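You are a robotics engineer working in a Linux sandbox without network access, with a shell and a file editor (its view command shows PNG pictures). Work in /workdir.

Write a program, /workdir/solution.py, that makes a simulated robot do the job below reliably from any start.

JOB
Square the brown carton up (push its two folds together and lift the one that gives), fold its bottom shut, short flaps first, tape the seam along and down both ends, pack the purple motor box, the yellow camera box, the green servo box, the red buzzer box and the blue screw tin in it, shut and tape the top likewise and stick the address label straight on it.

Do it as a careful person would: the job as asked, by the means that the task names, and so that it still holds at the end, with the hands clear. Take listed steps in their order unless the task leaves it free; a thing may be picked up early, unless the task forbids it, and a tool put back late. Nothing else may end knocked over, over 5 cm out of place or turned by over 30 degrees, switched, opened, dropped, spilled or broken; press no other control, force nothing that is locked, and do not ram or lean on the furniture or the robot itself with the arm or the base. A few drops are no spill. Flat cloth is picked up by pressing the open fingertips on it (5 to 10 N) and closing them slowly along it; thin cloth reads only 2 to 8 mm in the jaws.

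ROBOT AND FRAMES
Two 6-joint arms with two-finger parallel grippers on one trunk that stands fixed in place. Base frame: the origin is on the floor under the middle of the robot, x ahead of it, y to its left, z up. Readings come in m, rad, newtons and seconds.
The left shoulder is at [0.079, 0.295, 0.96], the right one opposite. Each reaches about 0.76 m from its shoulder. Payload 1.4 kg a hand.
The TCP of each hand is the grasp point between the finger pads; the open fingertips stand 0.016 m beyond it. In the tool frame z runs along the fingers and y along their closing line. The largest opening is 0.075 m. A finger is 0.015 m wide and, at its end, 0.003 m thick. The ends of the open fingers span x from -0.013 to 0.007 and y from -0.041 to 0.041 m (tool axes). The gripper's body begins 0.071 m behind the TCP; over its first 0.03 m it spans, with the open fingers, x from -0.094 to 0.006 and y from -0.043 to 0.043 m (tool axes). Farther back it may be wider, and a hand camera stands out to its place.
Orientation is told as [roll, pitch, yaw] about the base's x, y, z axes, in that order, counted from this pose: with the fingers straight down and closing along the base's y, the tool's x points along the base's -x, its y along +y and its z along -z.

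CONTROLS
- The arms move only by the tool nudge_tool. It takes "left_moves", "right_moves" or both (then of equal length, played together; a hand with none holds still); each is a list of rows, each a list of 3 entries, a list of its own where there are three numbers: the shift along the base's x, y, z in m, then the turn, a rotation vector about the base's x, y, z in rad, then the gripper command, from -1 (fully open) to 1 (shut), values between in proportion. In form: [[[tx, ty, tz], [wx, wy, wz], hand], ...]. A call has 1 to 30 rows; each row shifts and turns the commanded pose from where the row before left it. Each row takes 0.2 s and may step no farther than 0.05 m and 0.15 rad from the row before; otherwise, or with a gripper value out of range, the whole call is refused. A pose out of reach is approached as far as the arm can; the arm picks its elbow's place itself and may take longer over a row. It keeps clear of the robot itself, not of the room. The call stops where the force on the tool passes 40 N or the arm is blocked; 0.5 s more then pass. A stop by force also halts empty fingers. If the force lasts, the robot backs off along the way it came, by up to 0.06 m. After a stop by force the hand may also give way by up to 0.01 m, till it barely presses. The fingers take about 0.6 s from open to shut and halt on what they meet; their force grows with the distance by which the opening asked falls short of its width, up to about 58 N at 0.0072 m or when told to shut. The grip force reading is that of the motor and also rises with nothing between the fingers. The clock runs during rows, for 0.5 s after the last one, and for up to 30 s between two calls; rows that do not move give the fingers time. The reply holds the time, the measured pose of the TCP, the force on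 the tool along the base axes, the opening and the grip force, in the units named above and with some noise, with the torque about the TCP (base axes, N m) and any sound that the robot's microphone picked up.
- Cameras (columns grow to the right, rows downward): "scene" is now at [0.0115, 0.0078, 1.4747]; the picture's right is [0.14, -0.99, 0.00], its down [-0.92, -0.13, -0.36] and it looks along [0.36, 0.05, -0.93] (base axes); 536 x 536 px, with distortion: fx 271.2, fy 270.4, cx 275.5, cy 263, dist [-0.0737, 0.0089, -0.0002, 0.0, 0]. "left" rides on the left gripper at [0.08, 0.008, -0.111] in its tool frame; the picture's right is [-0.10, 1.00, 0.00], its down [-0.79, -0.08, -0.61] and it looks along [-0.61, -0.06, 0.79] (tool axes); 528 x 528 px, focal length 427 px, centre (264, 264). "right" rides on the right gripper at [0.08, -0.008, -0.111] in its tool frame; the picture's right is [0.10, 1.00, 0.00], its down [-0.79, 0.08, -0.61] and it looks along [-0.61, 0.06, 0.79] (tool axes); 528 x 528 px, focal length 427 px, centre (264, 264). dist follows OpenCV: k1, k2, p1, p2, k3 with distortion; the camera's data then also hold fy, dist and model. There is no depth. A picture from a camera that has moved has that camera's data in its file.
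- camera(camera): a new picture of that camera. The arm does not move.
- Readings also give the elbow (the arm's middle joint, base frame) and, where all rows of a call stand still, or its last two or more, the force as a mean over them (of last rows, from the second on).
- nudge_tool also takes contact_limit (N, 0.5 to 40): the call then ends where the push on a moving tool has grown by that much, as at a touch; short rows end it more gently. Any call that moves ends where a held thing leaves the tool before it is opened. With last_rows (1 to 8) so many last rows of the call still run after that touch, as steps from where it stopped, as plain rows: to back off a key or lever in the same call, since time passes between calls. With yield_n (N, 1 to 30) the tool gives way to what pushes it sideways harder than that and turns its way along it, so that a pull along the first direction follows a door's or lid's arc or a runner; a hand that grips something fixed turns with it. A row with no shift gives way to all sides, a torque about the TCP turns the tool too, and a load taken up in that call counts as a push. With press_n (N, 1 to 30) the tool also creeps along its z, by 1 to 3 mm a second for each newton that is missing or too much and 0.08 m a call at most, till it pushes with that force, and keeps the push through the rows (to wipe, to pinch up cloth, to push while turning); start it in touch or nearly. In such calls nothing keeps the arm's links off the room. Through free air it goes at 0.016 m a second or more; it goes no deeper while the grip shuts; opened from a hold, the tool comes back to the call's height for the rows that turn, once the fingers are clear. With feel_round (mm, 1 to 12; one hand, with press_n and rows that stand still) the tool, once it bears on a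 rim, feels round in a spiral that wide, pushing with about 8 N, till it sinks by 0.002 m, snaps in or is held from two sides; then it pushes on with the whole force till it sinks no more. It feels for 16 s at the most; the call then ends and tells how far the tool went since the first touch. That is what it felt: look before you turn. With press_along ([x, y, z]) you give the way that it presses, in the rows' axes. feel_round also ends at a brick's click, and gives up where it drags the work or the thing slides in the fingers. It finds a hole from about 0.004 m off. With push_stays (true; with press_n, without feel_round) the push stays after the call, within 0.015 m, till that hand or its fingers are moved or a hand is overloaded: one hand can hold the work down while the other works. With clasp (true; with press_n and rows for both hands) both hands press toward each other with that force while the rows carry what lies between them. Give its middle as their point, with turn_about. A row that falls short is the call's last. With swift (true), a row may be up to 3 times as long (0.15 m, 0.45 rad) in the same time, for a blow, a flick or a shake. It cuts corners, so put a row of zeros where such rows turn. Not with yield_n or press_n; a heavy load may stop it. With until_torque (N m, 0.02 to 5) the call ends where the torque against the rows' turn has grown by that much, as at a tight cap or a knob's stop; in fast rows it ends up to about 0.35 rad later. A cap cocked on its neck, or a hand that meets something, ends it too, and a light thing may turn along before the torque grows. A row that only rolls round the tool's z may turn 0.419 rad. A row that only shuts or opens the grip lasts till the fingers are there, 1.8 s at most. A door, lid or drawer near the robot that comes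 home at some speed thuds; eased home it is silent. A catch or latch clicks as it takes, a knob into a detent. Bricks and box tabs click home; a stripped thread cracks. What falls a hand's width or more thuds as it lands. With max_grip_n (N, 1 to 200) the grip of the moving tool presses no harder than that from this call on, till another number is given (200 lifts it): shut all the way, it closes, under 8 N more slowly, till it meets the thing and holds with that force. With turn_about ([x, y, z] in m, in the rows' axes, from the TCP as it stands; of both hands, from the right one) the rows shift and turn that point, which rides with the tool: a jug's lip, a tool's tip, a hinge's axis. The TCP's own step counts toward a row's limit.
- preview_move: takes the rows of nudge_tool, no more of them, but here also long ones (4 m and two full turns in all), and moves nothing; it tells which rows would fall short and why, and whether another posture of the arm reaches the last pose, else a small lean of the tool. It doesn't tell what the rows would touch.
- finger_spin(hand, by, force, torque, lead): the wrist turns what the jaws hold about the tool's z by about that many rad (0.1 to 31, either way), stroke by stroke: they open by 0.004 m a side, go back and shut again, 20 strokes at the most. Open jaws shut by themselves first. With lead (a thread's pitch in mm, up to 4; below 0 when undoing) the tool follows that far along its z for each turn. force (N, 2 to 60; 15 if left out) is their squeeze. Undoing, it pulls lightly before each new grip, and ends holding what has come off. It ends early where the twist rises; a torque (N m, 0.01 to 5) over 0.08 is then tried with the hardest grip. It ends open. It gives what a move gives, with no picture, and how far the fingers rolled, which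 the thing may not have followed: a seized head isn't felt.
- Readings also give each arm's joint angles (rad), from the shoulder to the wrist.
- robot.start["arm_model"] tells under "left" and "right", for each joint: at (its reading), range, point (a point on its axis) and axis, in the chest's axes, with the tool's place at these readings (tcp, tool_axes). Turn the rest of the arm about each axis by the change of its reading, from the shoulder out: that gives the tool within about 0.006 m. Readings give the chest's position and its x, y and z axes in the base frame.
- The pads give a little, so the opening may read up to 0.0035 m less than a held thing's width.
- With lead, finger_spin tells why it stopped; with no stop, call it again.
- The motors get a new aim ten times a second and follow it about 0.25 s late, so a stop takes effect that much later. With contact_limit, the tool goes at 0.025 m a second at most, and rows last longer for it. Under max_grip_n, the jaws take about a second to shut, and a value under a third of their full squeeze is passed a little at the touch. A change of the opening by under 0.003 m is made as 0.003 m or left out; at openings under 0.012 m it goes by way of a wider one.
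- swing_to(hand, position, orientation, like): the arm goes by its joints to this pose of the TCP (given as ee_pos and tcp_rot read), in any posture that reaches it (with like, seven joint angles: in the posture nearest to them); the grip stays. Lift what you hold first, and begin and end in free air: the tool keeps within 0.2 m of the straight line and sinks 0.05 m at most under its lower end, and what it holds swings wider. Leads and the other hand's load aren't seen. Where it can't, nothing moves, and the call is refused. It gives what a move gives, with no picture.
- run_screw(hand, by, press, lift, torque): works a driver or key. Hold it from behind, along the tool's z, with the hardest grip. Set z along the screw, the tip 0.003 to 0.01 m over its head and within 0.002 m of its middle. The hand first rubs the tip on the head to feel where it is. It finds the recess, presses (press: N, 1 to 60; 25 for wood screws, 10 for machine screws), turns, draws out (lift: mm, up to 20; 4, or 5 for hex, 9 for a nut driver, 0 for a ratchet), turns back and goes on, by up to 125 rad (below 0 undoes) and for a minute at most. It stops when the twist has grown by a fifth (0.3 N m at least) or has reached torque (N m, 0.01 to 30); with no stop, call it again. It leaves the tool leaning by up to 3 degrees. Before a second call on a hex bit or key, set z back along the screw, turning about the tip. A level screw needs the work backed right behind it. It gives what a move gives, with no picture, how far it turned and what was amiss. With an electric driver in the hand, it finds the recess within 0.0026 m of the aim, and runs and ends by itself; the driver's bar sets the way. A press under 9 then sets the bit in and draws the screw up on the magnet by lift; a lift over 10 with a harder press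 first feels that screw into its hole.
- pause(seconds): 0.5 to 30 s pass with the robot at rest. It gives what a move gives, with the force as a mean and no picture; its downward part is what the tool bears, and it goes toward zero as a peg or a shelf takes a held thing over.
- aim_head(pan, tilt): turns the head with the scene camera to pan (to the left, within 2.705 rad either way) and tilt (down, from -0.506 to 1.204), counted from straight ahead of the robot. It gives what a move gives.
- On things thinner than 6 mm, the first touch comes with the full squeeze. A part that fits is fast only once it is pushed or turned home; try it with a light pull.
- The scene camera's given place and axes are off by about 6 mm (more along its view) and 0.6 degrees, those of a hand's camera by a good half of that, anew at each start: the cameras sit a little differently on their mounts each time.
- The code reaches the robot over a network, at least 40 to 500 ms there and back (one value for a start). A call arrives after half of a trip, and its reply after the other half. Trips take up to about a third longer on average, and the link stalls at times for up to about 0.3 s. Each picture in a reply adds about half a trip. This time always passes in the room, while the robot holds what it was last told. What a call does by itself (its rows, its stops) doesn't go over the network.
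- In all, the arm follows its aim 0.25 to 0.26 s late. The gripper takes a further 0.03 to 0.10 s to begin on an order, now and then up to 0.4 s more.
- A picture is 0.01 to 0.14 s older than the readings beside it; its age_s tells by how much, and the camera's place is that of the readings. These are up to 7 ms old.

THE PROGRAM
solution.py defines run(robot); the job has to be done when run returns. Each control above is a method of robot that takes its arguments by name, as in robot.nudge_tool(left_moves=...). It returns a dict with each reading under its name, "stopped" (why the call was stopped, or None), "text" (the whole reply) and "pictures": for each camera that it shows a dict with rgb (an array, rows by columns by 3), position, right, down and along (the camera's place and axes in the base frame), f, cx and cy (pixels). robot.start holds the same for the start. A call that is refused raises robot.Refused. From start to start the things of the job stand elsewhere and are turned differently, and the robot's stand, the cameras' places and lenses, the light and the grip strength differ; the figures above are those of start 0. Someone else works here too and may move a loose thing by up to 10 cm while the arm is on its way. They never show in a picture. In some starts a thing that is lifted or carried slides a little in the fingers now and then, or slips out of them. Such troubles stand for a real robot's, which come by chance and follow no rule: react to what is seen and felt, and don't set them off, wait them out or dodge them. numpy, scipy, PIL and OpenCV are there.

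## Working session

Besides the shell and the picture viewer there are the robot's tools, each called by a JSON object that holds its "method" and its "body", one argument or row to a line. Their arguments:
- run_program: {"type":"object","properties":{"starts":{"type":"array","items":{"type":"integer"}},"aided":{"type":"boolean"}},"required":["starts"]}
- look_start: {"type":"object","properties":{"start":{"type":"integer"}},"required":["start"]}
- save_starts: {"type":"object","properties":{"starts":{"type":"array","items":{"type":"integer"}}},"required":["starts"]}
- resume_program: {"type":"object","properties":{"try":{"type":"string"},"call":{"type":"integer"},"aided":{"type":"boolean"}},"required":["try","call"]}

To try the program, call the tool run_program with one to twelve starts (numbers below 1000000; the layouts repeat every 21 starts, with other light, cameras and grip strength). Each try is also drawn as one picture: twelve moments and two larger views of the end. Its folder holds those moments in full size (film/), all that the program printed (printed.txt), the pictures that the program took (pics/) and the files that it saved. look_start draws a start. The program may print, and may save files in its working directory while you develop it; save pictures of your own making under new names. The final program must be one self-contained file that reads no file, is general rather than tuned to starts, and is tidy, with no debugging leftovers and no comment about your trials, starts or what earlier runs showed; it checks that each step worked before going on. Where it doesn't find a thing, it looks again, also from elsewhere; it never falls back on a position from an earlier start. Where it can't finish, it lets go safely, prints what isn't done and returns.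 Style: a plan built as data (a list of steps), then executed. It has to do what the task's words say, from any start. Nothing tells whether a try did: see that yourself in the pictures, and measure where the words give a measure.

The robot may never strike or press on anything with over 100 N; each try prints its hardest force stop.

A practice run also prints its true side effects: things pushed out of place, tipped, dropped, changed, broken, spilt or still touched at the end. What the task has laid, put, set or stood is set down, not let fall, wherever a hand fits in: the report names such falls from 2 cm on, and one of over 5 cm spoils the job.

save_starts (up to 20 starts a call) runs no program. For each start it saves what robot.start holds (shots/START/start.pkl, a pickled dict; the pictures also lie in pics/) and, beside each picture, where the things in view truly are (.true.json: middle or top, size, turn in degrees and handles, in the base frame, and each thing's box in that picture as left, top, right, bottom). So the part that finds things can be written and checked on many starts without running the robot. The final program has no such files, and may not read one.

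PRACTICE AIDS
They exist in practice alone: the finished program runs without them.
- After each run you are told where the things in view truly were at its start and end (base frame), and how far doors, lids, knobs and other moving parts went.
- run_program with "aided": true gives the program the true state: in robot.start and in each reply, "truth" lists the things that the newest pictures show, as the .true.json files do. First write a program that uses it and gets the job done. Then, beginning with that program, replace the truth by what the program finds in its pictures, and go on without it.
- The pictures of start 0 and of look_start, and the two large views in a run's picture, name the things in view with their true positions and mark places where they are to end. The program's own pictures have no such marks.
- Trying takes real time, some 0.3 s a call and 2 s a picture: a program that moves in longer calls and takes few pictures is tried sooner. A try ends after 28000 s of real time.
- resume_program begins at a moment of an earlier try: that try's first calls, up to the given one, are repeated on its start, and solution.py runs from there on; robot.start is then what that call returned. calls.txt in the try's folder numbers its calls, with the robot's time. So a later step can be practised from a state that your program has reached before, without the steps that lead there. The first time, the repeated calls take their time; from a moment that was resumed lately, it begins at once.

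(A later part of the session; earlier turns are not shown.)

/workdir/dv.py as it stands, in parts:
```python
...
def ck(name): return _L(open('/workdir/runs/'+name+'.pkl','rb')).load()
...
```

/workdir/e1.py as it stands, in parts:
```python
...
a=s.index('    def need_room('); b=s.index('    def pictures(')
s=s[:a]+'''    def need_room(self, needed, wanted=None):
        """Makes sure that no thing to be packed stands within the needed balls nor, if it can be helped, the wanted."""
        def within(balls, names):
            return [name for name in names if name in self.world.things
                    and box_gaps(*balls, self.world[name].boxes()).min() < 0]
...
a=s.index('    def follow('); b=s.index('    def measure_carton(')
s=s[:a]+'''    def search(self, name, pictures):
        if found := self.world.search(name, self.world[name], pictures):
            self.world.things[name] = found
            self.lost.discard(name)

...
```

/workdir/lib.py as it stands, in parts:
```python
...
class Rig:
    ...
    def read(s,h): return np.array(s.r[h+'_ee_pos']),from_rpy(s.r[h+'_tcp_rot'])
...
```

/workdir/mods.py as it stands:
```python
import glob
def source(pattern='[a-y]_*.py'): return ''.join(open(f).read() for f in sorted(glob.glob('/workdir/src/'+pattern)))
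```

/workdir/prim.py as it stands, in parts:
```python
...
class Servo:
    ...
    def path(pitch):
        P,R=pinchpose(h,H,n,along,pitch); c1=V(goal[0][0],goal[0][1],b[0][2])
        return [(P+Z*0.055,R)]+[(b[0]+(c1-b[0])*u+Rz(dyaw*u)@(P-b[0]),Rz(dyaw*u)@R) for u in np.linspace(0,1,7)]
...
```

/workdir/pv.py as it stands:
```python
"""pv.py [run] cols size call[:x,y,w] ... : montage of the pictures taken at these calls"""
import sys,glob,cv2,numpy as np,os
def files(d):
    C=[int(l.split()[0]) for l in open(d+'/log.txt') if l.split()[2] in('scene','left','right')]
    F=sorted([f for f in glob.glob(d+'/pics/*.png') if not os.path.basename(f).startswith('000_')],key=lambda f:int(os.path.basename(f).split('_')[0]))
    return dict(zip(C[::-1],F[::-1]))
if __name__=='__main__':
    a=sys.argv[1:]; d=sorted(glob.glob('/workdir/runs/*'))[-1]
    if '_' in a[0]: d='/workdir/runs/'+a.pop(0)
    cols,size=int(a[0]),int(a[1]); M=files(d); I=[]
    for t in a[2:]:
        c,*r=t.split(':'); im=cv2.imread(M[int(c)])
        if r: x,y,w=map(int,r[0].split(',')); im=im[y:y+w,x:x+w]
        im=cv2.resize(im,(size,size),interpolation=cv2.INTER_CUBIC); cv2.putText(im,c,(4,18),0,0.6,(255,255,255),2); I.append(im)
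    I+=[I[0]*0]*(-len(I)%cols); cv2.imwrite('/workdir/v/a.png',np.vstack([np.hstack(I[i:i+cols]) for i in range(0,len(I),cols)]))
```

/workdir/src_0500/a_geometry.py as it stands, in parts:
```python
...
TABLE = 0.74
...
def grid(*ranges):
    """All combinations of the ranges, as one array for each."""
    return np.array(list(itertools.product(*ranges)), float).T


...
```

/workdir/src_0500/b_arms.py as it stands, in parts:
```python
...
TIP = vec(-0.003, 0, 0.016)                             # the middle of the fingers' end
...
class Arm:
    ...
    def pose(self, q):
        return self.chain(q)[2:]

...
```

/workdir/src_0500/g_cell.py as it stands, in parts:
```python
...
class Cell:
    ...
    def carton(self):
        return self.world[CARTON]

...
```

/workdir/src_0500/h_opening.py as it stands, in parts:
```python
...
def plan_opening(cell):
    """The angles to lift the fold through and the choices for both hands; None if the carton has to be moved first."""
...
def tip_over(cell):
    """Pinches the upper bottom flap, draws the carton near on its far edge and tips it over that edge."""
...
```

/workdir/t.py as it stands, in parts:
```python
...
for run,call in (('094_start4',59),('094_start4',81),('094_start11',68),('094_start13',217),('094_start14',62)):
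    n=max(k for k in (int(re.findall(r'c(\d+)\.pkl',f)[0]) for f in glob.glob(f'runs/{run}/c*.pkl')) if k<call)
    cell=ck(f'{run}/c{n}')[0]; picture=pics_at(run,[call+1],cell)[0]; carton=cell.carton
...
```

```bash
cd /workdir; cat runs/095_start21/printed.txt | cut -c1-200; python pv.py 095_start21 3 500 243:150,180,220 245:150,180,220 252:150,180,220 254:150,180,220 261:150,180,220 263:150,180,220
```

```text
[0] c47 131s cpu16 find the things and ca: mine 0.476,0.126,96 sk2 fl[0 0 0 0] | true [0.474, 0.125] 96 BW178 LW2
   see 48 mine 0.477,0.127,96 sk2 fl[0 0 0 0] | true [0.474, 0.125] 96 LW2
   ! 61 ['square_up:1696', 'lift_fold:1587'] stopped in row 3 (right hand): the force on the tool passed its limit  
   T 61 a move was stopped in row 3 (right hand): the force on the tool passed ['square_up:1696', 'lift_fold:1587', 'go:514']
square the carton up: a move was stopped in row 3 (right hand): the force on the tool passed its limit at 40 N (the readings are from after the stop); the commanded pose is now the measured one
   see 67 mine 0.484,0.130,96 sk2 fl[0 0 0 0] | true [0.481, 0.128] 96 LW2
   ! 80 ['square_up:1696', 'lift_fold:1587'] stopped in row 4 (right hand): the force on the tool passed its limit  
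   T 80 a move was stopped in row 4 (right hand): the force on the tool passed ['square_up:1696', 'lift_fold:1587', 'go:514']
square the carton up: a move was stopped in row 4 (right hand): the force on the tool passed its limit at 46 N (the readings are from after the stop); the commanded pose is now the measured one
   see 86 mine 0.498,0.125,94 sk2 fl[0 0 0 0] | true [0.494, 0.123] 94 LW2 LB-1
   T 86 no room because of the green servo box ['square_up:1695', 'plan_opening:1546']
   see 102 mine 0.498,0.125,94 sk1 fl[0 0 0 0] | true [0.494, 0.123] 94 LW2 LB-1
   see 131 mine 0.502,0.137,95 sk49 fl[0 0 0 0] | true [0.5, 0.135] 95 LW48
   see 141 mine 0.503,0.130,93 sk48 fl[0 0 0 0] | true [0.501, 0.128] 93 LT1 LW47
   T 141 no room because of the blue screw tin and the green servo box ['square_up:1700', 'push_carton:1681', 'need_room:1259']
   see 173 mine 0.503,0.130,93 sk48 fl[0 0 0 0] | true [0.501, 0.128] 93 LT1 LW47
   see 189 mine 0.509,0.051,92 sk45 fl[0 0 0 0] | true [0.507, 0.049] 92 RW45 LW45
   see 215 mine 0.510,0.053,92 sk91 fl[0 0 0 0] | true [0.507, 0.05] 92 LT1 BW89 LW91
[1] c215 450s cpu19 square the carton up: mine 0.510,0.053,92 sk91 fl[0 0 0 0] | true [0.507, 0.05] 92 LT1 BW89 LW91
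   T 215 no room because of the yellow camera box ['stand_up:1753', 'tip_over:1730', 'need_room:1259']
   ! 223 ['set_aside:2138', 'pick:2064'] stopped in row 3 (right hand): the held thing left the tool; the comma 
   T 223 a move was stopped in row 3 (right hand): the held thing left the tool ['set_aside:2138', 'pick:2064', 'go:514']
   T 223 the yellow camera box slipped out of the fingers ['set_aside:2138', 'pick:2063', 'carrying:2077']
stand it bottom up: the yellow camera box slipped out of the fingers
   T 249 the fingers missed the flap ['stand_up:1753', 'tip_over:1740']
stand it bottom up: the fingers missed the flap
   T 258 the fingers missed the flap ['stand_up:1753', 'tip_over:1740']
stand it bottom up: the fingers missed the flap
   T 267 the fingers missed the flap ['stand_up:1753', 'tip_over:1740']
stand it bottom up: the fingers missed the flap
[2] c269 574s cpu10 stand it bottom up: mine 0.495,0.055,95 sk91 fl[0 0 0 0] | true [0.492, 0.064] 95 LT1 BW94 RW86 LW86 BB2 FB1
FAILED the fingers missed the flap
```

View /workdir/v/a.png

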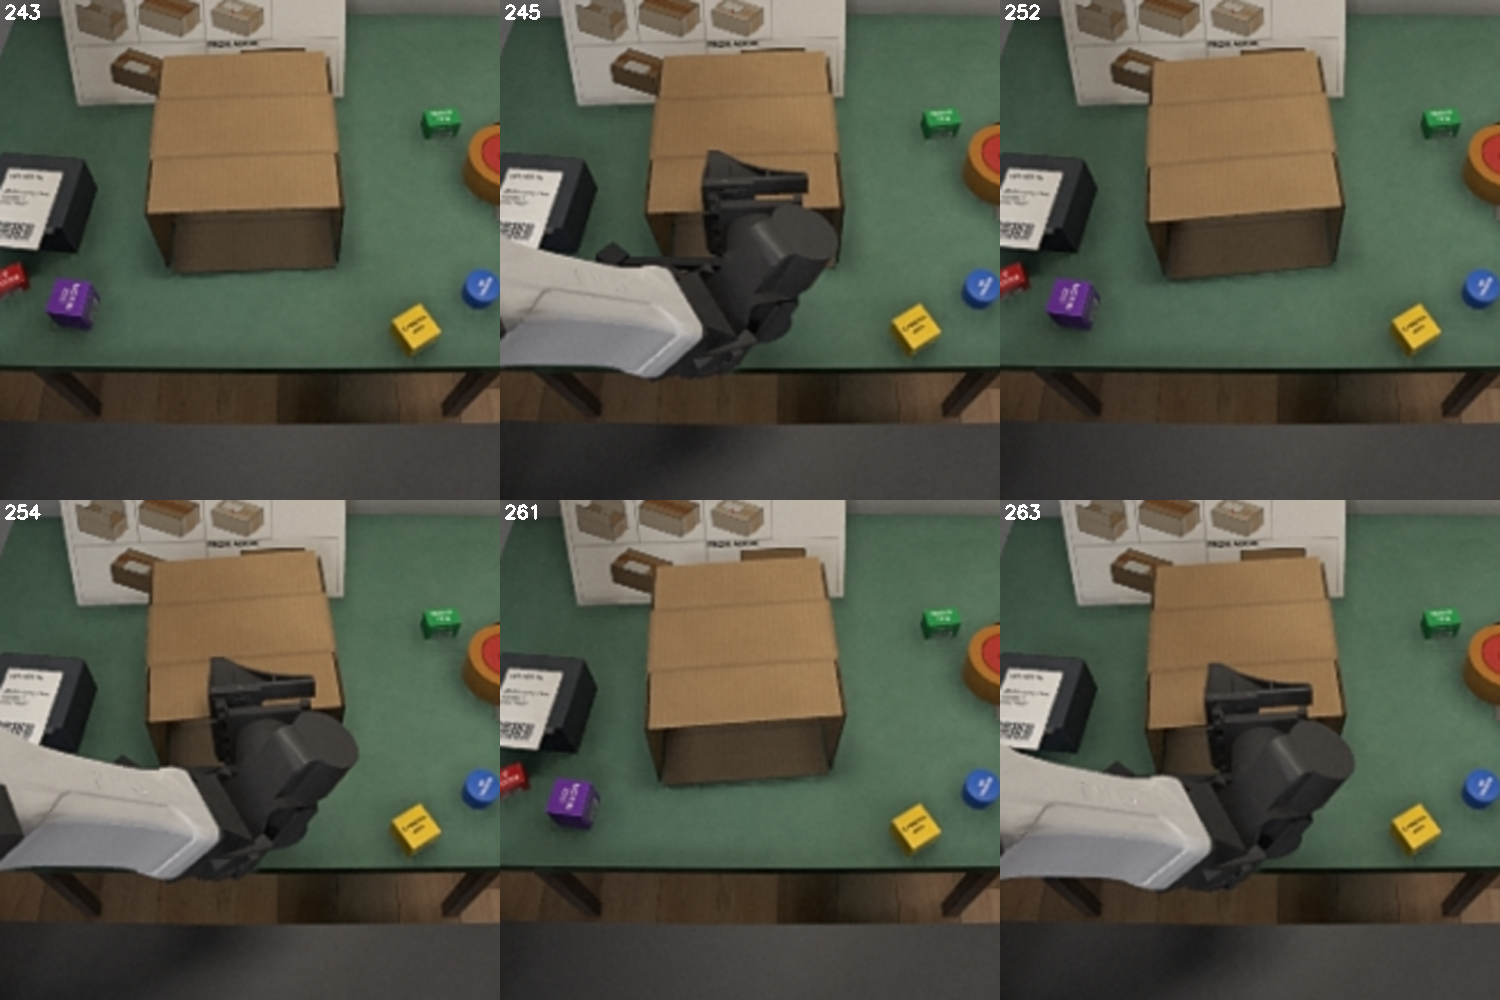

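```bash
cd /workdir; for d in runs/09[1-5]*; do echo $d; grep -h "stand_up.*tip_over" $d/log.txt | head -1 | cut -c1-120;  grep -h "drag" $d/log.txt | grep -E " o[0-2]\.[0-9]" | head -1 | cut -c1-120; done; grep -n "opening(" src/*.py | cut -c1-170
```

```text
runs/091_start1
235 477 4 slide_to:1677/drag:1660 lF[4 0 5] o2.6 385.1,22.7,212.7  
runs/092_start1
runs/093_start13
runs/093_start14
runs/093_start16
runs/093_start9
runs/094_start11
112 277 7 stand_up:1740/tip_over:1723 rF[ 1  1 -2] o2.8 406.2,19.5,184.9  
123 306 4 slide_to:1815/drag:1799 lF[ 4 -2  1] o2.6 402.7,134.5,206.3  
runs/094_start13
293 507 7 stand_up:1740/tip_over:1723 lF[ 1  0 -2] o6.2 417.8,24.9,175.9  
304 533 4 slide_to:1815/drag:1799 lF[2 0 3] o2.6 423.7,141.2,206.3  
runs/094_start14
187 354 7 stand_up:1740/tip_over:1723 lF[ 1  0 -2] o5.6 457.7,129.0,175.8  
198 381 4 slide_to:1815/drag:1799 lF[0 0 0] o2.5 432.4,148.0,202.8  
runs/094_start4
runs/095_start21
248 520 7 stand_up:1753/tip_over:1736 lF[ 2 -3 -4] o0.0 432.7,84.9,171.6  
runs/095_start25
runs/095_start33
runs/095_start40
181 391 7 stand_up:1753/tip_over:1736 lF[ 0  0 -2] o6.4 402.2,5.2,174.6  
192 420 4 slide_to:1828/drag:1812 lF[ 0  0 -1] o2.6 427.7,132.6,204.8  
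src/c_rig.py:13:        self.width = {hand: self.opening(hand) for hand in SIDE}
src/c_rig.py:28:    def opening(self, hand):
src/c_rig.py:62:            arm.hide_in(picture, self.joints(hand), self.opening(hand))
src/c_rig.py:130:        return self.opening(hand)
src/h_opening.py:60:def plan_opening(cell):
src/h_opening.py:217:        if plan := plan_opening(cell):
src/h_opening.py:260:    if rig.opening(hand) < 0.001:
src/j_packing.py:60:    cell.held[hand] = Held(name, item, rig.opening(hand), (spot, R.T @ axes), way)
src/j_packing.py:72:        if cell.rig.opening(hand) < held.width - 0.008:
src/j_packing.py:86:            require(cell.rig.opening(hand) > cell.held[hand].width - 0.008, 'the hand is empty')
src/k_taping.py:43:    if cell.rig.opening('right') < HANDLE / 2:
src/y_plan.py:36:        if rig.width[hand] == 0 and rig.opening(hand) > 0.001 and not len(cell.load[hand]):
```

```bash
cd /workdir; for d in runs/09[2-5]*; do echo $d; grep -E "hold_flap_down|lift_fold" $d/log.txt | awk '{ $2=""; print }' | sed 's/square_up:[0-9]*\///; s/lift_fold:[0-9]*\///' | head -14 | tail -10 | cut -c1-100; done
```

```text
runs/092_start1
runs/093_start13
279  3 hold_flap_down:1454 lF[-3 3 3] o0.0 447.0,63.3,5.6
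280  1 hold_flap_down:1454 lF[-2 1 0] o0.0 450.5,60.5,7.7
281  1 hold_flap_down:1454 lF[-3 3 2] o0.0 452.8,62.8,8.3
282  1 hold_flap_down:1454 lF[-3 3 3] o0.0 457.5,62.6,10.4
283  1 hold_flap_down:1454 lF[-5 2 5] o0.0 460.2,62.9,9.2
284  6 hold_flap_down:1456 lF[-6 2 8] o0.2 469.1,64.1,7.9
285  9 hold_flap_down:1457 lF[-5 0 12] o0.5 468.7,63.7,6.1
286  4 lift_fold:1470 rF[-1 0 3] o0.0 576.9,-196.4,17.8
287  3 lift_fold:1471 rF[0 1 5] o0.0 576.7,-187.0,4.0
288  3 lift_fold:1474 rF[ 5 -6 6] o0.0 575.0,-172.9,-0.8
runs/093_start14
53  3 hold_flap_down:1454 lF[-2 2 3] o0.0 398.5,178.7,7.1
54  1 hold_flap_down:1454 lF[-2 1 1] o0.0 402.4,174.6,9.3
55  1 hold_flap_down:1454 lF[-3 2 3] o0.0 405.6,177.0,8.4
56  1 hold_flap_down:1454 lF[-3 2 2] o0.0 410.5,177.1,8.5
57  1 hold_flap_down:1454 lF[-4 2 2] o0.0 414.2,177.9,9.3
58  6 hold_flap_down:1456 lF[-5 1 9] o0.0 422.3,178.2,7.5
59  10 hold_flap_down:1457 lF[-2 2 5] o0.0 413.2,176.3,-1.6
60  4 lift_fold:1470 rF[-1 0 0] o0.0 510.4,-81.9,16.3
61  2 lift_fold:1471 rF[-5 -3 4] o0.0 508.5,-78.8,0.5
62  3 lift_fold:1474 rF[-6 -2 3] o0.0 508.7,-54.0,0.9
runs/093_start16
69  3 hold_flap_down:1454 lF[-1 3 3] o0.0 353.6,38.1,7.4
70  1 hold_flap_down:1454 lF[-2 3 2] o0.0 356.2,36.2,8.5
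71  1 hold_flap_down:1454 lF[-2 3 2] o0.0 361.1,36.8,8.6
72  1 hold_flap_down:1454 lF[-3 3 2] o0.0 364.5,38.1,8.9
73  1 hold_flap_down:1454 lF[-2 3 2] o0.0 368.5,38.7,8.4
74  6 hold_flap_down:1456 lF[-2 3 3] o0.0 374.7,40.0,2.5
75  8 hold_flap_down:1457 lF[0 1 6] o0.0 371.9,37.1,-0.3
76  4 lift_fold:1470 rF[-6 2 2] o0.0 493.4,-220.3,16.2
77  2 lift_fold:1471 rF[-8 1 2] o0.0 497.0,-215.7,1.6
78  3 lift_fold:1474 rF[ 6 -6 5] o0.0 494.1,-197.3,0.0
runs/093_start9
52  3 hold_flap_down:1454 lF[-2 1 2] o0.0 331.1,132.6,6.7
53  1 hold_flap_down:1454 lF[-1 3 2] o0.0 334.4,129.1,8.0
54  1 hold_flap_down:1454 lF[ 0 -1 -1] o0.0 336.7,133.4,8.0
55  1 hold_flap_down:1454 lF[ 0 -2 0] o0.0 339.9,135.7,7.9
56  1 hold_flap_down:1454 lF[-1 1 0] o0.0 344.5,138.1,8.7
57  6 hold_flap_down:1456 lF[-2 2 2] o0.0 349.4,139.3,3.5
58  7 hold_flap_down:1457 lF[-3 1 8] o0.0 348.5,138.4,0.4
59  4 lift_fold:1470 rF[-10 -2 1] o0.0 533.7,-66.0,15.8
60  2 lift_fold:1471 rF[-4 -1 2] o0.0 529.6,-64.4,1.7
61  3 lift_fold:1474 rF[ 3 -4 2] o0.0 523.9,-47.2,0.2
runs/094_start11
59  1 hold_flap_down:1552 lF[ 0 -3 -2] o0.0 358.8,2.1,5.9
60  5 hold_flap_down:1554 lF[-2 4 2] o0.0 364.7,4.3,4.7
61  8 hold_flap_down:1555 lF[0 0 7] o0.0 364.6,1.6,1.7
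62  4 follow:539 rF[-9 2 1] o0.0 560.7,-192.4,17.3
63  3 follow:539 rF[-1 0 3] o0.0 562.5,-189.5,1.4
64  3 lift_fold:1573 rF[ 7 -10 7] o0.0 557.6,-177.1,1.0
65  4 lift_fold:1573 rF[-9 -1 1] o0.0 563.1,-170.5,19.9
66  4 lift_fold:1573 rF[11 -4 -2] o0.0 559.9,-163.5,42.0
67  4 lift_fold:1573 rF[-2 -2 0] o0.0 557.1,-152.7,67.6
68  scene lift_fold:1578
runs/094_start13
208  1 hold_flap_down:1552 lF[-1 -1 -2] o0.0 356.5,28.9,7.3
209  5 hold_flap_down:1554 lF[-3 4 3] o0.0 362.5,29.9,5.4
210  7 hold_flap_down:1555 lF[ 0 -3 6] o0.0 362.5,28.1,3.3
211  4 follow:539 rF[-2 -1 2] o0.0 572.5,-159.5,17.0
212  3 follow:539 rF[-1 0 2] o0.0 573.2,-154.3,1.6
213  3 lift_fold:1573 rF[ 6 -10 8] o0.0 571.0,-145.9,0.8
214  4 lift_fold:1573 rF[-8 -2 0] o0.0 572.2,-134.7,23.2
215  4 lift_fold:1573 rF[ 0 -3 0] o0.0 570.8,-128.5,45.1
216  4 lift_fold:1573 rF[12 -4 -2] o0.0 566.2,-118.7,65.0
217  scene lift_fold:1578
runs/094_start14
53  1 hold_flap_down:1552 lF[-3 2 2] o0.0 414.3,178.3,7.6
54  5 hold_flap_down:1554 lF[-3 0 1] o0.0 418.4,179.9,3.4
55  9 hold_flap_down:1555 lF[-1 1 5] o0.0 417.1,178.1,0.9
56  4 follow:539 rF[-3 0 1] o0.0 509.0,-82.7,15.7
57  2 follow:539 rF[-6 -1 3] o0.0 509.8,-77.2,0.4
58  3 lift_fold:1573 rF[-7 -7 5] o0.0 510.1,-58.5,-0.3
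59  4 lift_fold:1573 rF[ 7 -1 -4] o0.0 511.3,-57.6,17.2
60  4 lift_fold:1573 rF[ 2 -4 -3] o0.0 513.9,-49.4,41.4
61  4 lift_fold:1573 rF[ 1 -6 -2] o0.0 515.4,-36.7,65.3
62  scene lift_fold:1578
runs/094_start4
50  1 hold_flap_down:1552 lF[-2 3 2] o0.0 337.7,103.9,7.1
51  5 hold_flap_down:1554 lF[-3 2 6] o0.0 344.3,104.7,3.3
52  8 hold_flap_down:1555 lF[-3 2 10] o0.0 343.9,103.4,0.5
53  4 follow:539 rF[1 0 2] o0.0 440.7,-159.2,17.0
54  3 follow:539 rF[-1 -1 2] o0.0 441.6,-153.7,1.4
55  3 lift_fold:1573 rF[-6 -8 6] o0.0 439.9,-138.3,-1.2
56  4 lift_fold:1573 rF[ 5 -2 -3] o0.0 443.3,-133.4,18.6
57  4 lift_fold:1573 rF[ 1 -2 -4] o0.0 445.1,-120.7,44.7
58  4 lift_fold:1573 rF[ 2 -2 -4] o0.0 446.1,-107.7,69.5
59  scene lift_fold:1578
runs/095_start21
56  1 hold_flap_down:1558 lF[-2 1 3] o0.0 356.2,98.9,6.4
57  5 hold_flap_down:1560 lF[-3 3 5] o0.0 362.8,99.4,2.7
58  10 hold_flap_down:1561 lF[ 2 -1 7] o0.0 361.0,97.6,1.2
59  4 follow:541 rF[-2 0 1] o0.0 473.9,-154.7,14.5
60  2 follow:541 rF[-8 -7 11] o0.0 472.6,-149.6,1.6
61  3 lift_fold:1587 rF[-4 0 1] o0.0 474.6,-143.0,4.8 stopped in row 3 (right hand): the force on th
62  4 lift_fold:1597 rF[ 3 1 -2] o0.0 450.8,-164.3,40.0
63  6 lift_fold:1598 lF[ 1 -1 -3] o0.0 356.9,85.6,51.7
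71  3 hold_flap_down:1558 lF[-2 2 2] o0.0 363.6,96.8,17.1
72  2 hold_flap_down:1558 lF[0 1 3] o0.0 357.4,95.7,9.8
runs/095_start25
82  1 hold_flap_down:1558 lF[-2 1 3] o0.0 368.6,99.2,6.5
83  5 hold_flap_down:1560 lF[-4 0 4] o0.0 375.1,101.2,2.2
84  10 hold_flap_down:1561 lF[ 2 -1 3] o0.0 372.6,99.7,0.8
85  4 follow:541 rF[ 0 -1 3] o0.0 464.1,-160.7,15.8
86  2 follow:541 rF[-4 -5 11] o0.0 462.6,-155.7,2.1
87  3 lift_fold:1587 rF[ 0 -3 8] o4.4 462.3,-149.3,3.7 stopped in row 3 (right hand): the force on t
88  4 lift_fold:1597 rF[ 4 0 -1] o0.0 448.5,-163.7,47.8
89  6 lift_fold:1598 lF[ 3 -1 -3] o0.0 367.3,88.3,52.5
97  3 hold_flap_down:1558 lF[-2 2 4] o0.0 377.2,97.9,15.5
98  2 hold_flap_down:1558 lF[0 0 3] o0.0 369.3,97.8,10.3
runs/095_start33
69  1 hold_flap_down:1558 lF[-2 2 2] o0.0 404.5,93.9,7.9
70  5 hold_flap_down:1560 lF[-4 2 5] o0.0 408.4,92.8,1.9
71  10 hold_flap_down:1561 lF[ 0 -1 8] o0.0 406.9,91.9,0.3
72  3 hold_flap_down:1556 lF[ 2 -2 -2] o0.0 400.6,93.4,5.3
73  2 hold_flap_down:1558 lF[ 4 -2 -3] o0.0 388.0,96.8,3.2
74  1 hold_flap_down:1558 lF[-1 0 -4] o0.0 393.0,94.2,9.1
75  1 hold_flap_down:1558 lF[-2 0 1] o0.0 397.5,95.5,10.5
76  1 hold_flap_down:1558 lF[-2 2 3] o0.0 400.7,94.0,10.2
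77  1 hold_flap_down:1558 lF[-2 2 2] o0.0 404.5,93.9,7.7
78  5 hold_flap_down:1560 lF[-4 3 5] o0.0 409.2,93.5,2.1
runs/095_start40
117  1 hold_flap_down:1558 lF[-3 4 2] o0.0 357.7,-19.5,6.6
118  5 hold_flap_down:1560 lF[-3 4 2] o0.0 363.5,-17.9,3.2
119  8 hold_flap_down:1561 lF[-1 3 7] o0.0 363.3,-19.3,0.9
120  4 follow:541 rF[-5 2 2] o0.0 458.4,-278.4,17.7
121  3 follow:541 rF[-2 0 2] o0.0 460.1,-273.6,1.8
122  3 lift_fold:1587 rF[ 5 -6 3] o0.0 458.5,-256.0,-0.6
123  4 lift_fold:1587 rF[-2 -1 0] o0.0 461.6,-252.3,21.4
124  4 lift_fold:1587 rF[ 5 -4 -2] o0.0 462.8,-247.0,37.8
125  4 lift_fold:1587 rF[ 4 -5 -3] o0.0 463.1,-237.4,60.5
126  left lift_fold:1590
```

```bash
cd /workdir; for d in 095_start40 094_start11 094_start13 094_start14; do grep -h "tip_over" runs/$d/log.txt | cut -c1-120 | head -6; grep "^\[1\]" runs/$d/printed.txt; done; cat src/a_geometry.py | sed -n 1,170p
```

```text
177 386 23 tip_over:1731/travel:1272 lF[0 1 2] o50.2 353.9,4.1,174.5  
178 0 scene tip_over:1732/confirm:1367   
179 387 1 tip_over:1734/follow:541 lF[-1  0  2] o50.2 354.1,4.0,174.7  
180 389 4 tip_over:1734/follow:541 lF[-2  2  2] o50.2 397.2,11.8,156.4  
181 391 7 stand_up:1753/tip_over:1736 lF[ 0  0 -2] o6.4 402.2,5.2,174.6  
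182 398 30 stand_up:1753/tip_over:1742 lF[-3  3 -4] o2.6 365.0,53.5,257.0  
[1] c176 377s cpu14 square the carton up: mine 0.481,-0.026,93 sk92 fl[0 0 0 0] | true [0.477, -0.029] 93 RW92 LW92
108 272 24 tip_over:1718/travel:1270 rF[ 0 -2  2] o50.1 361.5,-14.3,172.3  
109 0 scene tip_over:1719/confirm:1363   
110 273 1 tip_over:1721/follow:539 rF[-2 -2  2] o50.1 362.4,-14.5,172.3  
111 275 4 tip_over:1721/follow:539 rF[-2 -3  2] o50.1 400.2,10.2,154.6  
112 277 7 stand_up:1740/tip_over:1723 rF[ 1  1 -2] o2.8 406.2,19.5,184.9  
113 284 30 stand_up:1740/tip_over:1729 rF[-2 -4 -2] o2.7 378.2,-18.4,261.2  
[1] c107 264s cpu5 square the carton up: mine 0.443,0.091,127 sk93 fl[0 0 0 0] | true [0.447, 0.093] 127 BW88 LW92
289 502 22 tip_over:1718/travel:1270 lF[0 0 1] o50.1 367.8,26.9,171.4  
290 0 scene tip_over:1719/confirm:1363   
291 503 1 tip_over:1721/follow:539 lF[0 1 2] o50.1 368.0,26.8,171.5  
292 505 4 tip_over:1721/follow:539 lF[-3  3  1] o50.1 413.7,31.9,155.4  
293 507 7 stand_up:1740/tip_over:1723 lF[ 1  0 -2] o6.2 417.8,24.9,175.9  
294 513 30 stand_up:1740/tip_over:1729 lF[-2  4 -2] o2.6 364.8,23.0,258.7  
[1] c288 496s cpu17 square the carton up: mine 0.495,0.031,90 sk92 fl[0 0 0 0] | true [0.488, 0.03] 90 BW88 RW92
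183 350 19 tip_over:1718/travel:1270 lF[0 0 2] o50.0 409.6,117.9,174.2  
184 0 scene tip_over:1719/confirm:1363   
185 351 1 tip_over:1721/follow:539 lF[ 0 -1  2] o50.0 409.9,118.0,174.8  
186 352 4 tip_over:1721/follow:539 lF[-3  2  1] o50.0 450.7,133.0,155.0  
187 354 7 stand_up:1740/tip_over:1723 lF[ 1  0 -2] o5.6 457.7,129.0,175.8  
188 361 30 stand_up:1740/tip_over:1729 lF[-2  4 -2] o2.6 330.8,65.9,258.5  
[1] c166 318s cpu9 square the carton up: mine 0.541,0.114,104 sk92 fl[0 0 0 0] | true [0.531, 0.112] 104 BW88 LW92
"""Square up, tape, pack, shut and label a carton with two arms.

The program first calibrates arms and cameras against the things on the table, then works through PLAN (at the end
of the file). Things are found by fitting their outlines in the pictures, hand poses are picked by a search over
reach and clearance, and every step is checked before the next one begins.

Lengths are in m, angles of things in degrees, joint angles in rad. A pose is (position, rotation matrix); a
waypoint may carry the opening of the jaws as a third entry.
"""
import contextlib
import copy
import functools
import itertools
from collections import namedtuple

import cv2
import numpy as np
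from scipy.spatial.transform import Rotation

X, Y, Z = np.eye(3)
TABLE = 0.74
SIDE = {'left': 1, 'right': -1}
OTHER = {'left': 'right', 'right': 'left'}

Box = namedtuple('Box', 'centre axes half')


class Trouble(Exception):
    """A step did not work out."""


def require(condition, message):
    if not condition:
        raise Trouble(message)


# ---------------------------------------------------------------------------------------------------------------------
# Geometry (all functions take stacks of vectors and matrices as well)
# ---------------------------------------------------------------------------------------------------------------------

def vec(*parts):
    return np.array(parts, float)


def norm(v):
    return np.linalg.norm(v, axis=-1)


def unit(v):
    v = np.asarray(v, float)
    return v / norm(v)[..., None]


def level(v, z=0.0):
    """The same place at another height."""
    return v * vec(1, 1, 0) + Z * z


def sin(degrees):
    return np.sin(np.radians(degrees))


def cos(degrees):
    return np.cos(np.radians(degrees))


def tan(degrees):
    return np.tan(np.radians(degrees))


def wrap(degrees, period=360):
    return (degrees + period / 2) % period - period / 2


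def times(amounts, direction):
    return np.asarray(amounts, float)[..., None] * direction


def heading(degrees):
    return times(cos(degrees), X) + times(sin(degrees), Y)


def bearing(v):
    return np.degrees(np.arctan2(v[..., 1], v[..., 0]))


def spin(rotvec):
    rotvec = np.asarray(rotvec, float)
    return Rotation.from_rotvec(rotvec.reshape(-1, 3)).as_matrix().reshape(rotvec.shape + (3,))


def unspin(R):
    return Rotation.from_matrix(R).as_rotvec()


def about(axis, degrees):
    return spin(times(np.radians(degrees), axis))


def axial(index, radians):
    """Rotation about the x, y or z axis."""
    i, j = (index + 1) % 3, (index + 2) % 3
    R = np.zeros(np.shape(radians) + (3, 3))
    R[..., index, index] = 1
    R[..., i, i] = R[..., j, j] = np.cos(radians)
    R[..., j, i] = np.sin(radians)
    R[..., i, j] = -R[..., j, i]
    return R


def yawed(degrees):
    return axial(2, np.radians(degrees))


def apply(R, v):
    return (R @ np.asarray(v, float)[..., None])[..., 0]


def tool(z, x):
    """Tool axes with the fingers along z and the camera side towards x."""
    z, x = np.broadcast_arrays(unit(z), x)
    x = unit(x - times((x * z).sum(-1), z))
    return np.stack([x, np.cross(z, x), z], -1)


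def leaning(direction, degrees):
    """Downwards, tipped towards a level direction."""
    return times(tan(degrees), direction) - Z


def at(point, R, spot):
    """The pose that brings a spot of the tool to a point."""
    return point - apply(R, spot), R


def shifted(pose, shift):
    return (pose[0] + shift,) + tuple(pose[1:])


def grid(*ranges):
    """All combinations of the ranges, as one array for each."""
    return np.array(list(itertools.product(*ranges)), float).T


def options(*ranges):
    """The same as columns, to be broadcast against the waypoints of a move."""
    return grid(*ranges)[..., None]


def joined(*ball_sets):
    """Several sets of balls (centres, radii) as one."""
    return (np.concatenate([centres.reshape(-1, 3) for centres, _ in ball_sets]),
            np.concatenate([np.broadcast_to(radii, centres.shape[:-1]).ravel() for centres, radii in ball_sets]))


def ball_gap(centres, radii, other_centres, other_radii):
    """Least distance between two sets of balls."""
    squares = ((centres ** 2).sum(-1)[..., None] + (other_centres ** 2).sum(-1)[..., None, :]
               - 2 * centres @ np.swapaxes(other_centres, -1, -2))
    return (np.sqrt(np.maximum(squares, 0)) - radii[:, None] - other_radii).min((-1, -2))


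def box_gaps(centres, radii, boxes):
    """Least distance of a set of balls (..., balls, 3) from each box."""
    gaps = []
    for centre, axes, half in boxes:
        d = np.abs((centres - centre) @ axes) - half
        gaps.append((norm(np.maximum(d, 0)) + np.minimum(d.max(-1), 0) - radii).min(-1))
    return np.stack(gaps, -1)
```

```bash
cd /workdir; cat > t46.py <<'E'
from dv import *
cell,n,T=ck('095_start21/fail')
print(cell.carton.place,cell.carton.skew,cell.carton.lying, cell.padding)
import types
class Stop(Exception): pass
def tr(hand,pose,w=None):
    print(hand,pose[0]+pose[1]@TIP-Z*TABLE,pose[1][:,2],pose[1][:,0]); raise Stop
cell.travel=tr
ch=Cell.choose
def c2(s,hand,poses,*a,**k):
    r=ch(s,hand,poses,*a,**k); print(hand,r.score,r.index, grid((65, 58), (1, -1), (-0.04, 0, 0.04), (75, 90, 105), (0, 0.03))[:,r.index] if r.way else None)
    if r.way: print(np.array([p+R@TIP-Z*TABLE for p,R in r.way[:4]]))
    return r
Cell.choose=c2
try: tip_over(cell)
except Stop: pass
E
python t46.py; diff src/h_opening.py src_0420/h_opening.py | head -70
```

```text
[ 0.4948  0.0552 94.6546] 90.89868077277805 True 0.0
left 0.12138157534837438 15 [65.    1.    0.04 90.    0.03]
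[[0.3667 0.0819 0.1761]
 [0.4119 0.0856 0.155 ]
 [0.4119 0.0856 0.1723]
 [0.4762 0.0909 0.2222]]
right -inf None None
left [0.3667 0.0819 0.1761] [ 0.9033  0.0735 -0.4226] [-0.0811  0.9967  0.    ]
40,42c40
<     backed = cell.world[BENCH].room(middle + times(aside, along) + times(out[:, 3:4], near)) > 0.001 - 0.02 * roomy
<     cost = 0.005 * (np.abs(pitch - 32) + swing) + aside + np.where(backed, 0, np.inf)
<     return cell.choose('left', poses, 0, cost, (CARTON, BENCH), swept)
---
>     return cell.choose('left', poses, 0, 0.005 * (np.abs(pitch - 32) + swing) + aside, (CARTON, BENCH), swept)
90,98d87
< def layers_gape(carton, picture):
<     """Whether the left hand's picture shows a dark gap over the lower flap."""
<     middle, along, near = lying_frame(carton)
<     lines = times(np.linspace(-0.1, 0.1, 21), along)[:, None] + times(np.linspace(0.115, 0.06, 40), near)
<     pixels = picture.project(middle + lines + CARD * Z)
<     shades = sample(picture.image, pixels)[sample(picture.clear, pixels).min(1) > 0.9, :, 0]
<     return len(shades) < 2 or np.median(shades.min(1) / shades.max(1)) < 0.5
< 
< 
101,103c90,93
<     ways = {'right': [shifted(lift.way[0], 0.03 * Z)] + lift.way, 'left': hold.way}
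<     (_, over, beside, *arc), held = cell.approach_carton(ways, (0, 0), 'left').values()
<     rig, before, servo, done = cell.rig, cell.carton, Servo(cell.rig, 0.015), 0
---
>     rig, first = cell.rig, cell.carton.skew
>     ways = cell.approach_carton({'right': [shifted(lift.way[0], 0.03 * Z)] + lift.way, 'left': hold.way}, (0, 0), 'left')
>     held, (_, over, beside, *arc) = ways['left'], ways['right']
>     servo, done = Servo(rig, 0.015), 0
112,113c102,105
<             if before.skew < FLAT and done == 3 and not layers_gape(before, *cell.pictures('left')):
<                 return
---
>             if first < FLAT and done == 3:
>                 cell.expect(CARTON, skew=angle)
>                 if cell.measure_carton(cell.pictures('scene', 'left'), 1, 7) < GOOD_MATCH or cell.carton.skew < 15:
>                     return cell.expect(CARTON, skew=first)
116d107
<         cell.outcomes = [cell.carton, before]
211a203
>     cell.look(CARTON)
213d204
<         cell.look(CARTON)
```

```bash
cd /workdir; grep -n "contact_limit\|until_torque\|press_n\|yield_n" src/*.py | cut -c1-160; for d in runs/094_start1[134] runs/095_start{25,33,40}; do echo $d; grep -E "park:|stopped|ended" $d/log.txt | sed -E 's/^([0-9]+) [0-9]+ [0-9]+ [^ ]+ /\1 /; s/F\[[^]]*\] o[0-9.]+//g' | cut -c1-110 | awk '/stopped|ended/{print prev; print; n=2; next} n>0{print; n--} {prev=$0}' | head -32; done; grep -h -o "stopped[^\"]*" runs/09*/printed.txt | sed -E 's/row [0-9]+/row N/; s/[0-9]+ N/F N/' | sort | uniq -c | sort -rn | head
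```

```text
runs/094_start11
153 l 336.2,418.9,298.5 r 342.2,-418.9,296.9  
173 r 445.0,-83.8,142.6 stopped in row 2 (right hand): the held thing left the tool; 
178 l 339.3,419.4,293.8 r 337.3,-420.9,295.8  
198 r 339.8,-418.6,295.2  
298 r 342.9,-417.4,311.2  
307 r 529.3,-502.7,102.7 stopped in row 6 (right hand): the held thing left the tool; 
309 r 338.6,-418.6,297.5  
382 l 337.5,417.9,291.6  
505 r 343.2,-422.5,298.2  
514 r 497.6,-285.0,67.7 stopped in row 4 (right hand): the held thing left the tool; 
517 r 340.6,-422.5,296.9  
539 r 341.9,-422.6,297.7  
runs/094_start13
687 l 340.1,422.5,295.2  
698 l 481.8,64.2,135.8 r 424.2,-55.5,132.2 stopped in row 3 (right hand): the force on the tool passed  
702 l 333.3,410.4,296.3 r 341.9,-414.3,293.7  
702 l 333.3,410.4,296.3 r 341.9,-414.3,293.7  
713 l 477.3,59.7,135.6 r 423.3,-59.8,138.4 stopped in row 3 (right hand): the force on the tool passed  
717 l 334.3,410.7,296.7 r 341.8,-416.2,294.5  
717 l 334.3,410.7,296.7 r 341.8,-416.2,294.5  
728 l 478.0,54.8,138.3 r 424.3,-66.0,135.2 stopped in row 3 (right hand): the force on the tool passed  
732 l 335.3,410.3,294.2 r 341.6,-414.3,293.6  
732 l 335.3,410.3,294.2 r 341.6,-414.3,293.6  
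743 l 477.3,51.1,137.5 r 424.4,-69.7,135.2 stopped in row 3 (right hand): the force on the tool passed  
747 l 334.2,410.9,295.0 r 343.0,-415.6,294.9  
runs/094_start14
203 l 338.9,418.1,293.4  
223 l 440.8,150.9,140.5 stopped in row 3 (left hand): the held thing left the tool;  
228 l 337.0,420.9,295.8 r 342.5,-421.4,296.9  
228 l 337.0,420.9,295.8 r 342.5,-421.4,296.9  
248 r 433.0,-80.2,141.4 stopped in row 2 (right hand): the held thing left the tool; 
253 l 342.3,421.2,293.0 r 337.9,-420.6,295.9  
273 r 343.2,-420.6,295.8  
runs/095_start25
73 l 336.9,420.1,292.3  
87 r 462.3,-149.3,3.7 stopped in row 3 (right hand): the force on the tool passed  
92 l 353.1,419.3,306.9 r 342.1,-420.8,290.9  
92 l 353.1,419.3,306.9 r 342.1,-420.8,290.9  
122 r 461.0,-159.6,2.6 stopped in row 4 (right hand): the force on the tool passed  
92 l 353.1,419.3,306.9 r 342.1,-420.8,290.9  
123 r 462.5,-151.3,5.1 stopped in row 4 (right hand): the force on the tool passed  
127 l 366.5,413.0,318.9 r 339.4,-421.1,289.3  
127 l 366.5,413.0,318.9 r 339.4,-421.1,289.3  
157 r 454.7,-161.2,3.8 stopped in row 2 (right hand): the force on the tool passed  
127 l 366.5,413.0,318.9 r 339.4,-421.1,289.3  
158 r 455.3,-159.1,4.5 stopped in row 3 (right hand): the force on the tool passed  
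162 l 375.7,410.0,329.7 r 339.7,-419.3,293.1  
178 r 340.5,-419.2,295.3  
runs/095_start33
runs/095_start40
222 l 338.0,419.5,295.7 r 341.8,-420.4,298.6  
242 r 443.0,-94.0,141.7 stopped in row 2 (right hand): the held thing left the tool; 
247 l 343.3,421.2,294.0 r 337.7,-419.8,296.7  
267 r 342.1,-420.0,295.9  
     12 stopped in row N (left hand): the force on the tool passed its limit a 
     11 stopped in row N (right hand): the force on the tool passed its limit at F N (the readings are from after the stop); the commanded pose is now the measured one
     11 stopped in row N (right hand): the force on the tool passed its limit  
      7 stopped in row N (right hand): the held thing left the tool; the comma 
      5 stopped in row N (right hand): the force on the tool passed ['square_up:1696', 'lift_fold:1587', 'go:514']
      4 stopped in row N (right hand): the force on the tool passed ['fold_long_flaps:1912', 'sweep_flap_pair:1890', 'go:532']
      1 stopped in row N (right hand): the held thing left the tool ['set_aside:2138', 'pick:2064', 'go:514']
      1 stopped in row N (right hand): the held thing left the tool ['pack:2195', 'pick:2050', 'go:512']
      1 stopped in row N (left hand): the held thing left the tool; the comman 
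      1 stopped in row N (left hand): the force on the tool passed its limit at F N (the readings are from after the stop); the commanded pose is now the measured one
```

```bash
cd /workdir; cat > t47.py <<'E'
from dv import *
import glob
for run,c in (('095_start21',48),('095_start21',102),('095_start25',None),('095_start33',None),('095_start40',None),('094_start11',None),('094_start14',None),('094_start4',None),('094_start13',None)):
    L=open(f'runs/{run}/log.txt').read().splitlines()
    n=next(int(l.split()[0]) for l in L if 'hold_flap_down' in l and int(l.split()[0])>(c or 0))
    cs=sorted(int(os.path.basename(f)[1:-4]) for f in glob.glob(f'runs/{run}/c*.pkl'))
    c=max(k for k in cs if k<n)
    cell,_,T=ck(f'{run}/c{c}')
    try: a,h,l=plan_opening(cell)
    except Exception as e: print(run,repr(e)); continue
    print(run,c,'lift lean,pitch,aside,turn',grid((30, 38, 45), range(0, 50, 12), (-0.015, 0, 0.015, 0.03), (1, -1))[:,l.index], 'last',a[-1], 'hold', grid((32, 36, 40, 28), (-0.015,), (1, -1))[:,h.index], cell.carton.place)
E
python t47.py; sed -n 100,112p runs/095_start21/log.txt | cut -c1-120;  sed -n 113,128p runs/095_start21/log.txt | cut -c1-120
```

```text
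095_start21 48 lift lean,pitch,aside,turn [38.   36.    0.03  1.  ] last 102.0 hold [36.    -0.015  1.   ] [ 0.4771  0.1268 95.9202]
095_start21 102 lift lean,pitch,aside,turn [30.    0.    0.03  1.  ] last 105.0 hold [36.    -0.015  1.   ] [ 0.4976  0.1251 94.0398]
095_start25 74 lift lean,pitch,aside,turn [30.   24.    0.03  1.  ] last 105.0 hold [36.    -0.015  1.   ] [ 0.4896  0.1183 91.2624]
095_start33 61 lift lean,pitch,aside,turn [45.   12.    0.03  1.  ] last 93.0 hold [32.    -0.015  1.   ] [ 0.5222  0.0771 74.6252]
095_start40 109 lift lean,pitch,aside,turn [30.    0.    0.03  1.  ] last 105.0 hold [36.    -0.015  1.   ] [ 0.4778  0.0026 92.0464]
094_start11 51 lift lean,pitch,aside,turn [38.    24.     0.015  1.   ] last 133.0 hold [40.    -0.015  1.   ] [  0.4589   0.065  114.8723]
094_start14 45 lift lean,pitch,aside,turn [38.   12.    0.03  1.  ] last 93.0 hold [32.    -0.015  1.   ] [ 0.5315  0.1972 91.685 ]
094_start4 TypeError('cannot unpack non-iterable NoneType object')
094_start13 200 lift lean,pitch,aside,turn [30. 24.  0.  1.] last 99.0 hold [36.    -0.015  1.   ] [  0.4561   0.0936 115.2125]
100 232 3 set_aside:2139/set_down:2091 rF[ 1  0 -2] o61.0 657.6,-195.6,66.5  
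101 236 15 park:1294/travel:1272 rF[4 0 2] o61.0 341.2,-419.5,296.0  
102 0 scene square_up:1691/look:1343   
103 242 17 approach_carton:1385/travel_both:1283 lF[1 0 2] o0.0 392.2,89.8,51.9 rF[3 0 0] o0.0 485.7,-151.4,43.7  
104 0 scene approach_carton:1386/confirm:1367   
105 0 left approach_carton:1386/confirm:1367   
106 244 3 lift_fold:1582/hold_flap_down:1558 lF[-3  3  2] o0.0 393.8,90.2,28.6  
107 246 4 lift_fold:1582/hold_flap_down:1558 lF[-1  2  2] o0.0 376.6,95.8,12.9  
108 247 1 lift_fold:1582/hold_flap_down:1558 lF[0 0 3] o0.0 376.3,98.3,9.8  
109 248 1 lift_fold:1582/hold_flap_down:1558 lF[-2  1  2] o0.0 379.1,99.9,8.0  
110 249 1 lift_fold:1582/hold_flap_down:1558 lF[-3  2  4] o0.0 382.3,101.4,7.9  
111 251 5 lift_fold:1582/hold_flap_down:1560 lF[-2  2  3] o0.0 388.3,102.8,4.4  
112 253 8 lift_fold:1582/hold_flap_down:1561 lF[1 0 2] o0.0 386.3,99.6,1.8  
113 255 4 lift_fold:1584/follow:541 rF[-2  0  3] o0.0 488.0,-152.0,15.7  
114 256 2 lift_fold:1584/follow:541 rF[-8  0  2] o0.0 488.9,-150.6,0.2  
115 257 3 square_up:1696/lift_fold:1587 rF[-5 -4  2] o0.0 488.8,-132.5,-0.1  
116 259 4 square_up:1696/lift_fold:1587 rF[ 3 -2 -3] o0.0 490.4,-130.6,16.4  
117 260 4 square_up:1696/lift_fold:1587 rF[ 0 -3 -4] o0.0 492.2,-122.6,38.0  
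118 262 4 square_up:1696/lift_fold:1587 rF[ 2 -4 -3] o0.0 492.4,-111.8,60.1  
119 0 left square_up:1696/lift_fold:1590   
120 264 4 square_up:1696/lift_fold:1587 rF[ 2 -4 -2] o0.0 492.2,-97.4,81.2  
121 266 4 square_up:1696/lift_fold:1587 rF[ 2 -3 -2] o0.0 488.6,-76.6,101.3  
122 267 4 square_up:1696/lift_fold:1587 rF[ 1 -2 -3] o0.0 485.4,-53.3,114.6  
123 268 3 square_up:1696/lift_fold:1589 rF[-2 -3 -3] o0.0 482.6,-29.3,125.6  
124 270 3 square_up:1696/lift_fold:1589 rF[ 1 -1 -4] o0.0 475.8,-2.6,136.4  
125 271 3 square_up:1696/lift_fold:1589 rF[-9 -4 -1] o0.0 474.5,22.3,144.7  
126 273 3 square_up:1696/lift_fold:1589 rF[-9 -5  0] o0.0 472.4,47.8,136.3  
127 286 pause square_up:1696/lift_fold:1592   
128 290 18 square_up:1696/lift_fold:1597 rF[ 0 -1 -3] o0.0 491.7,-143.3,110.2  
```

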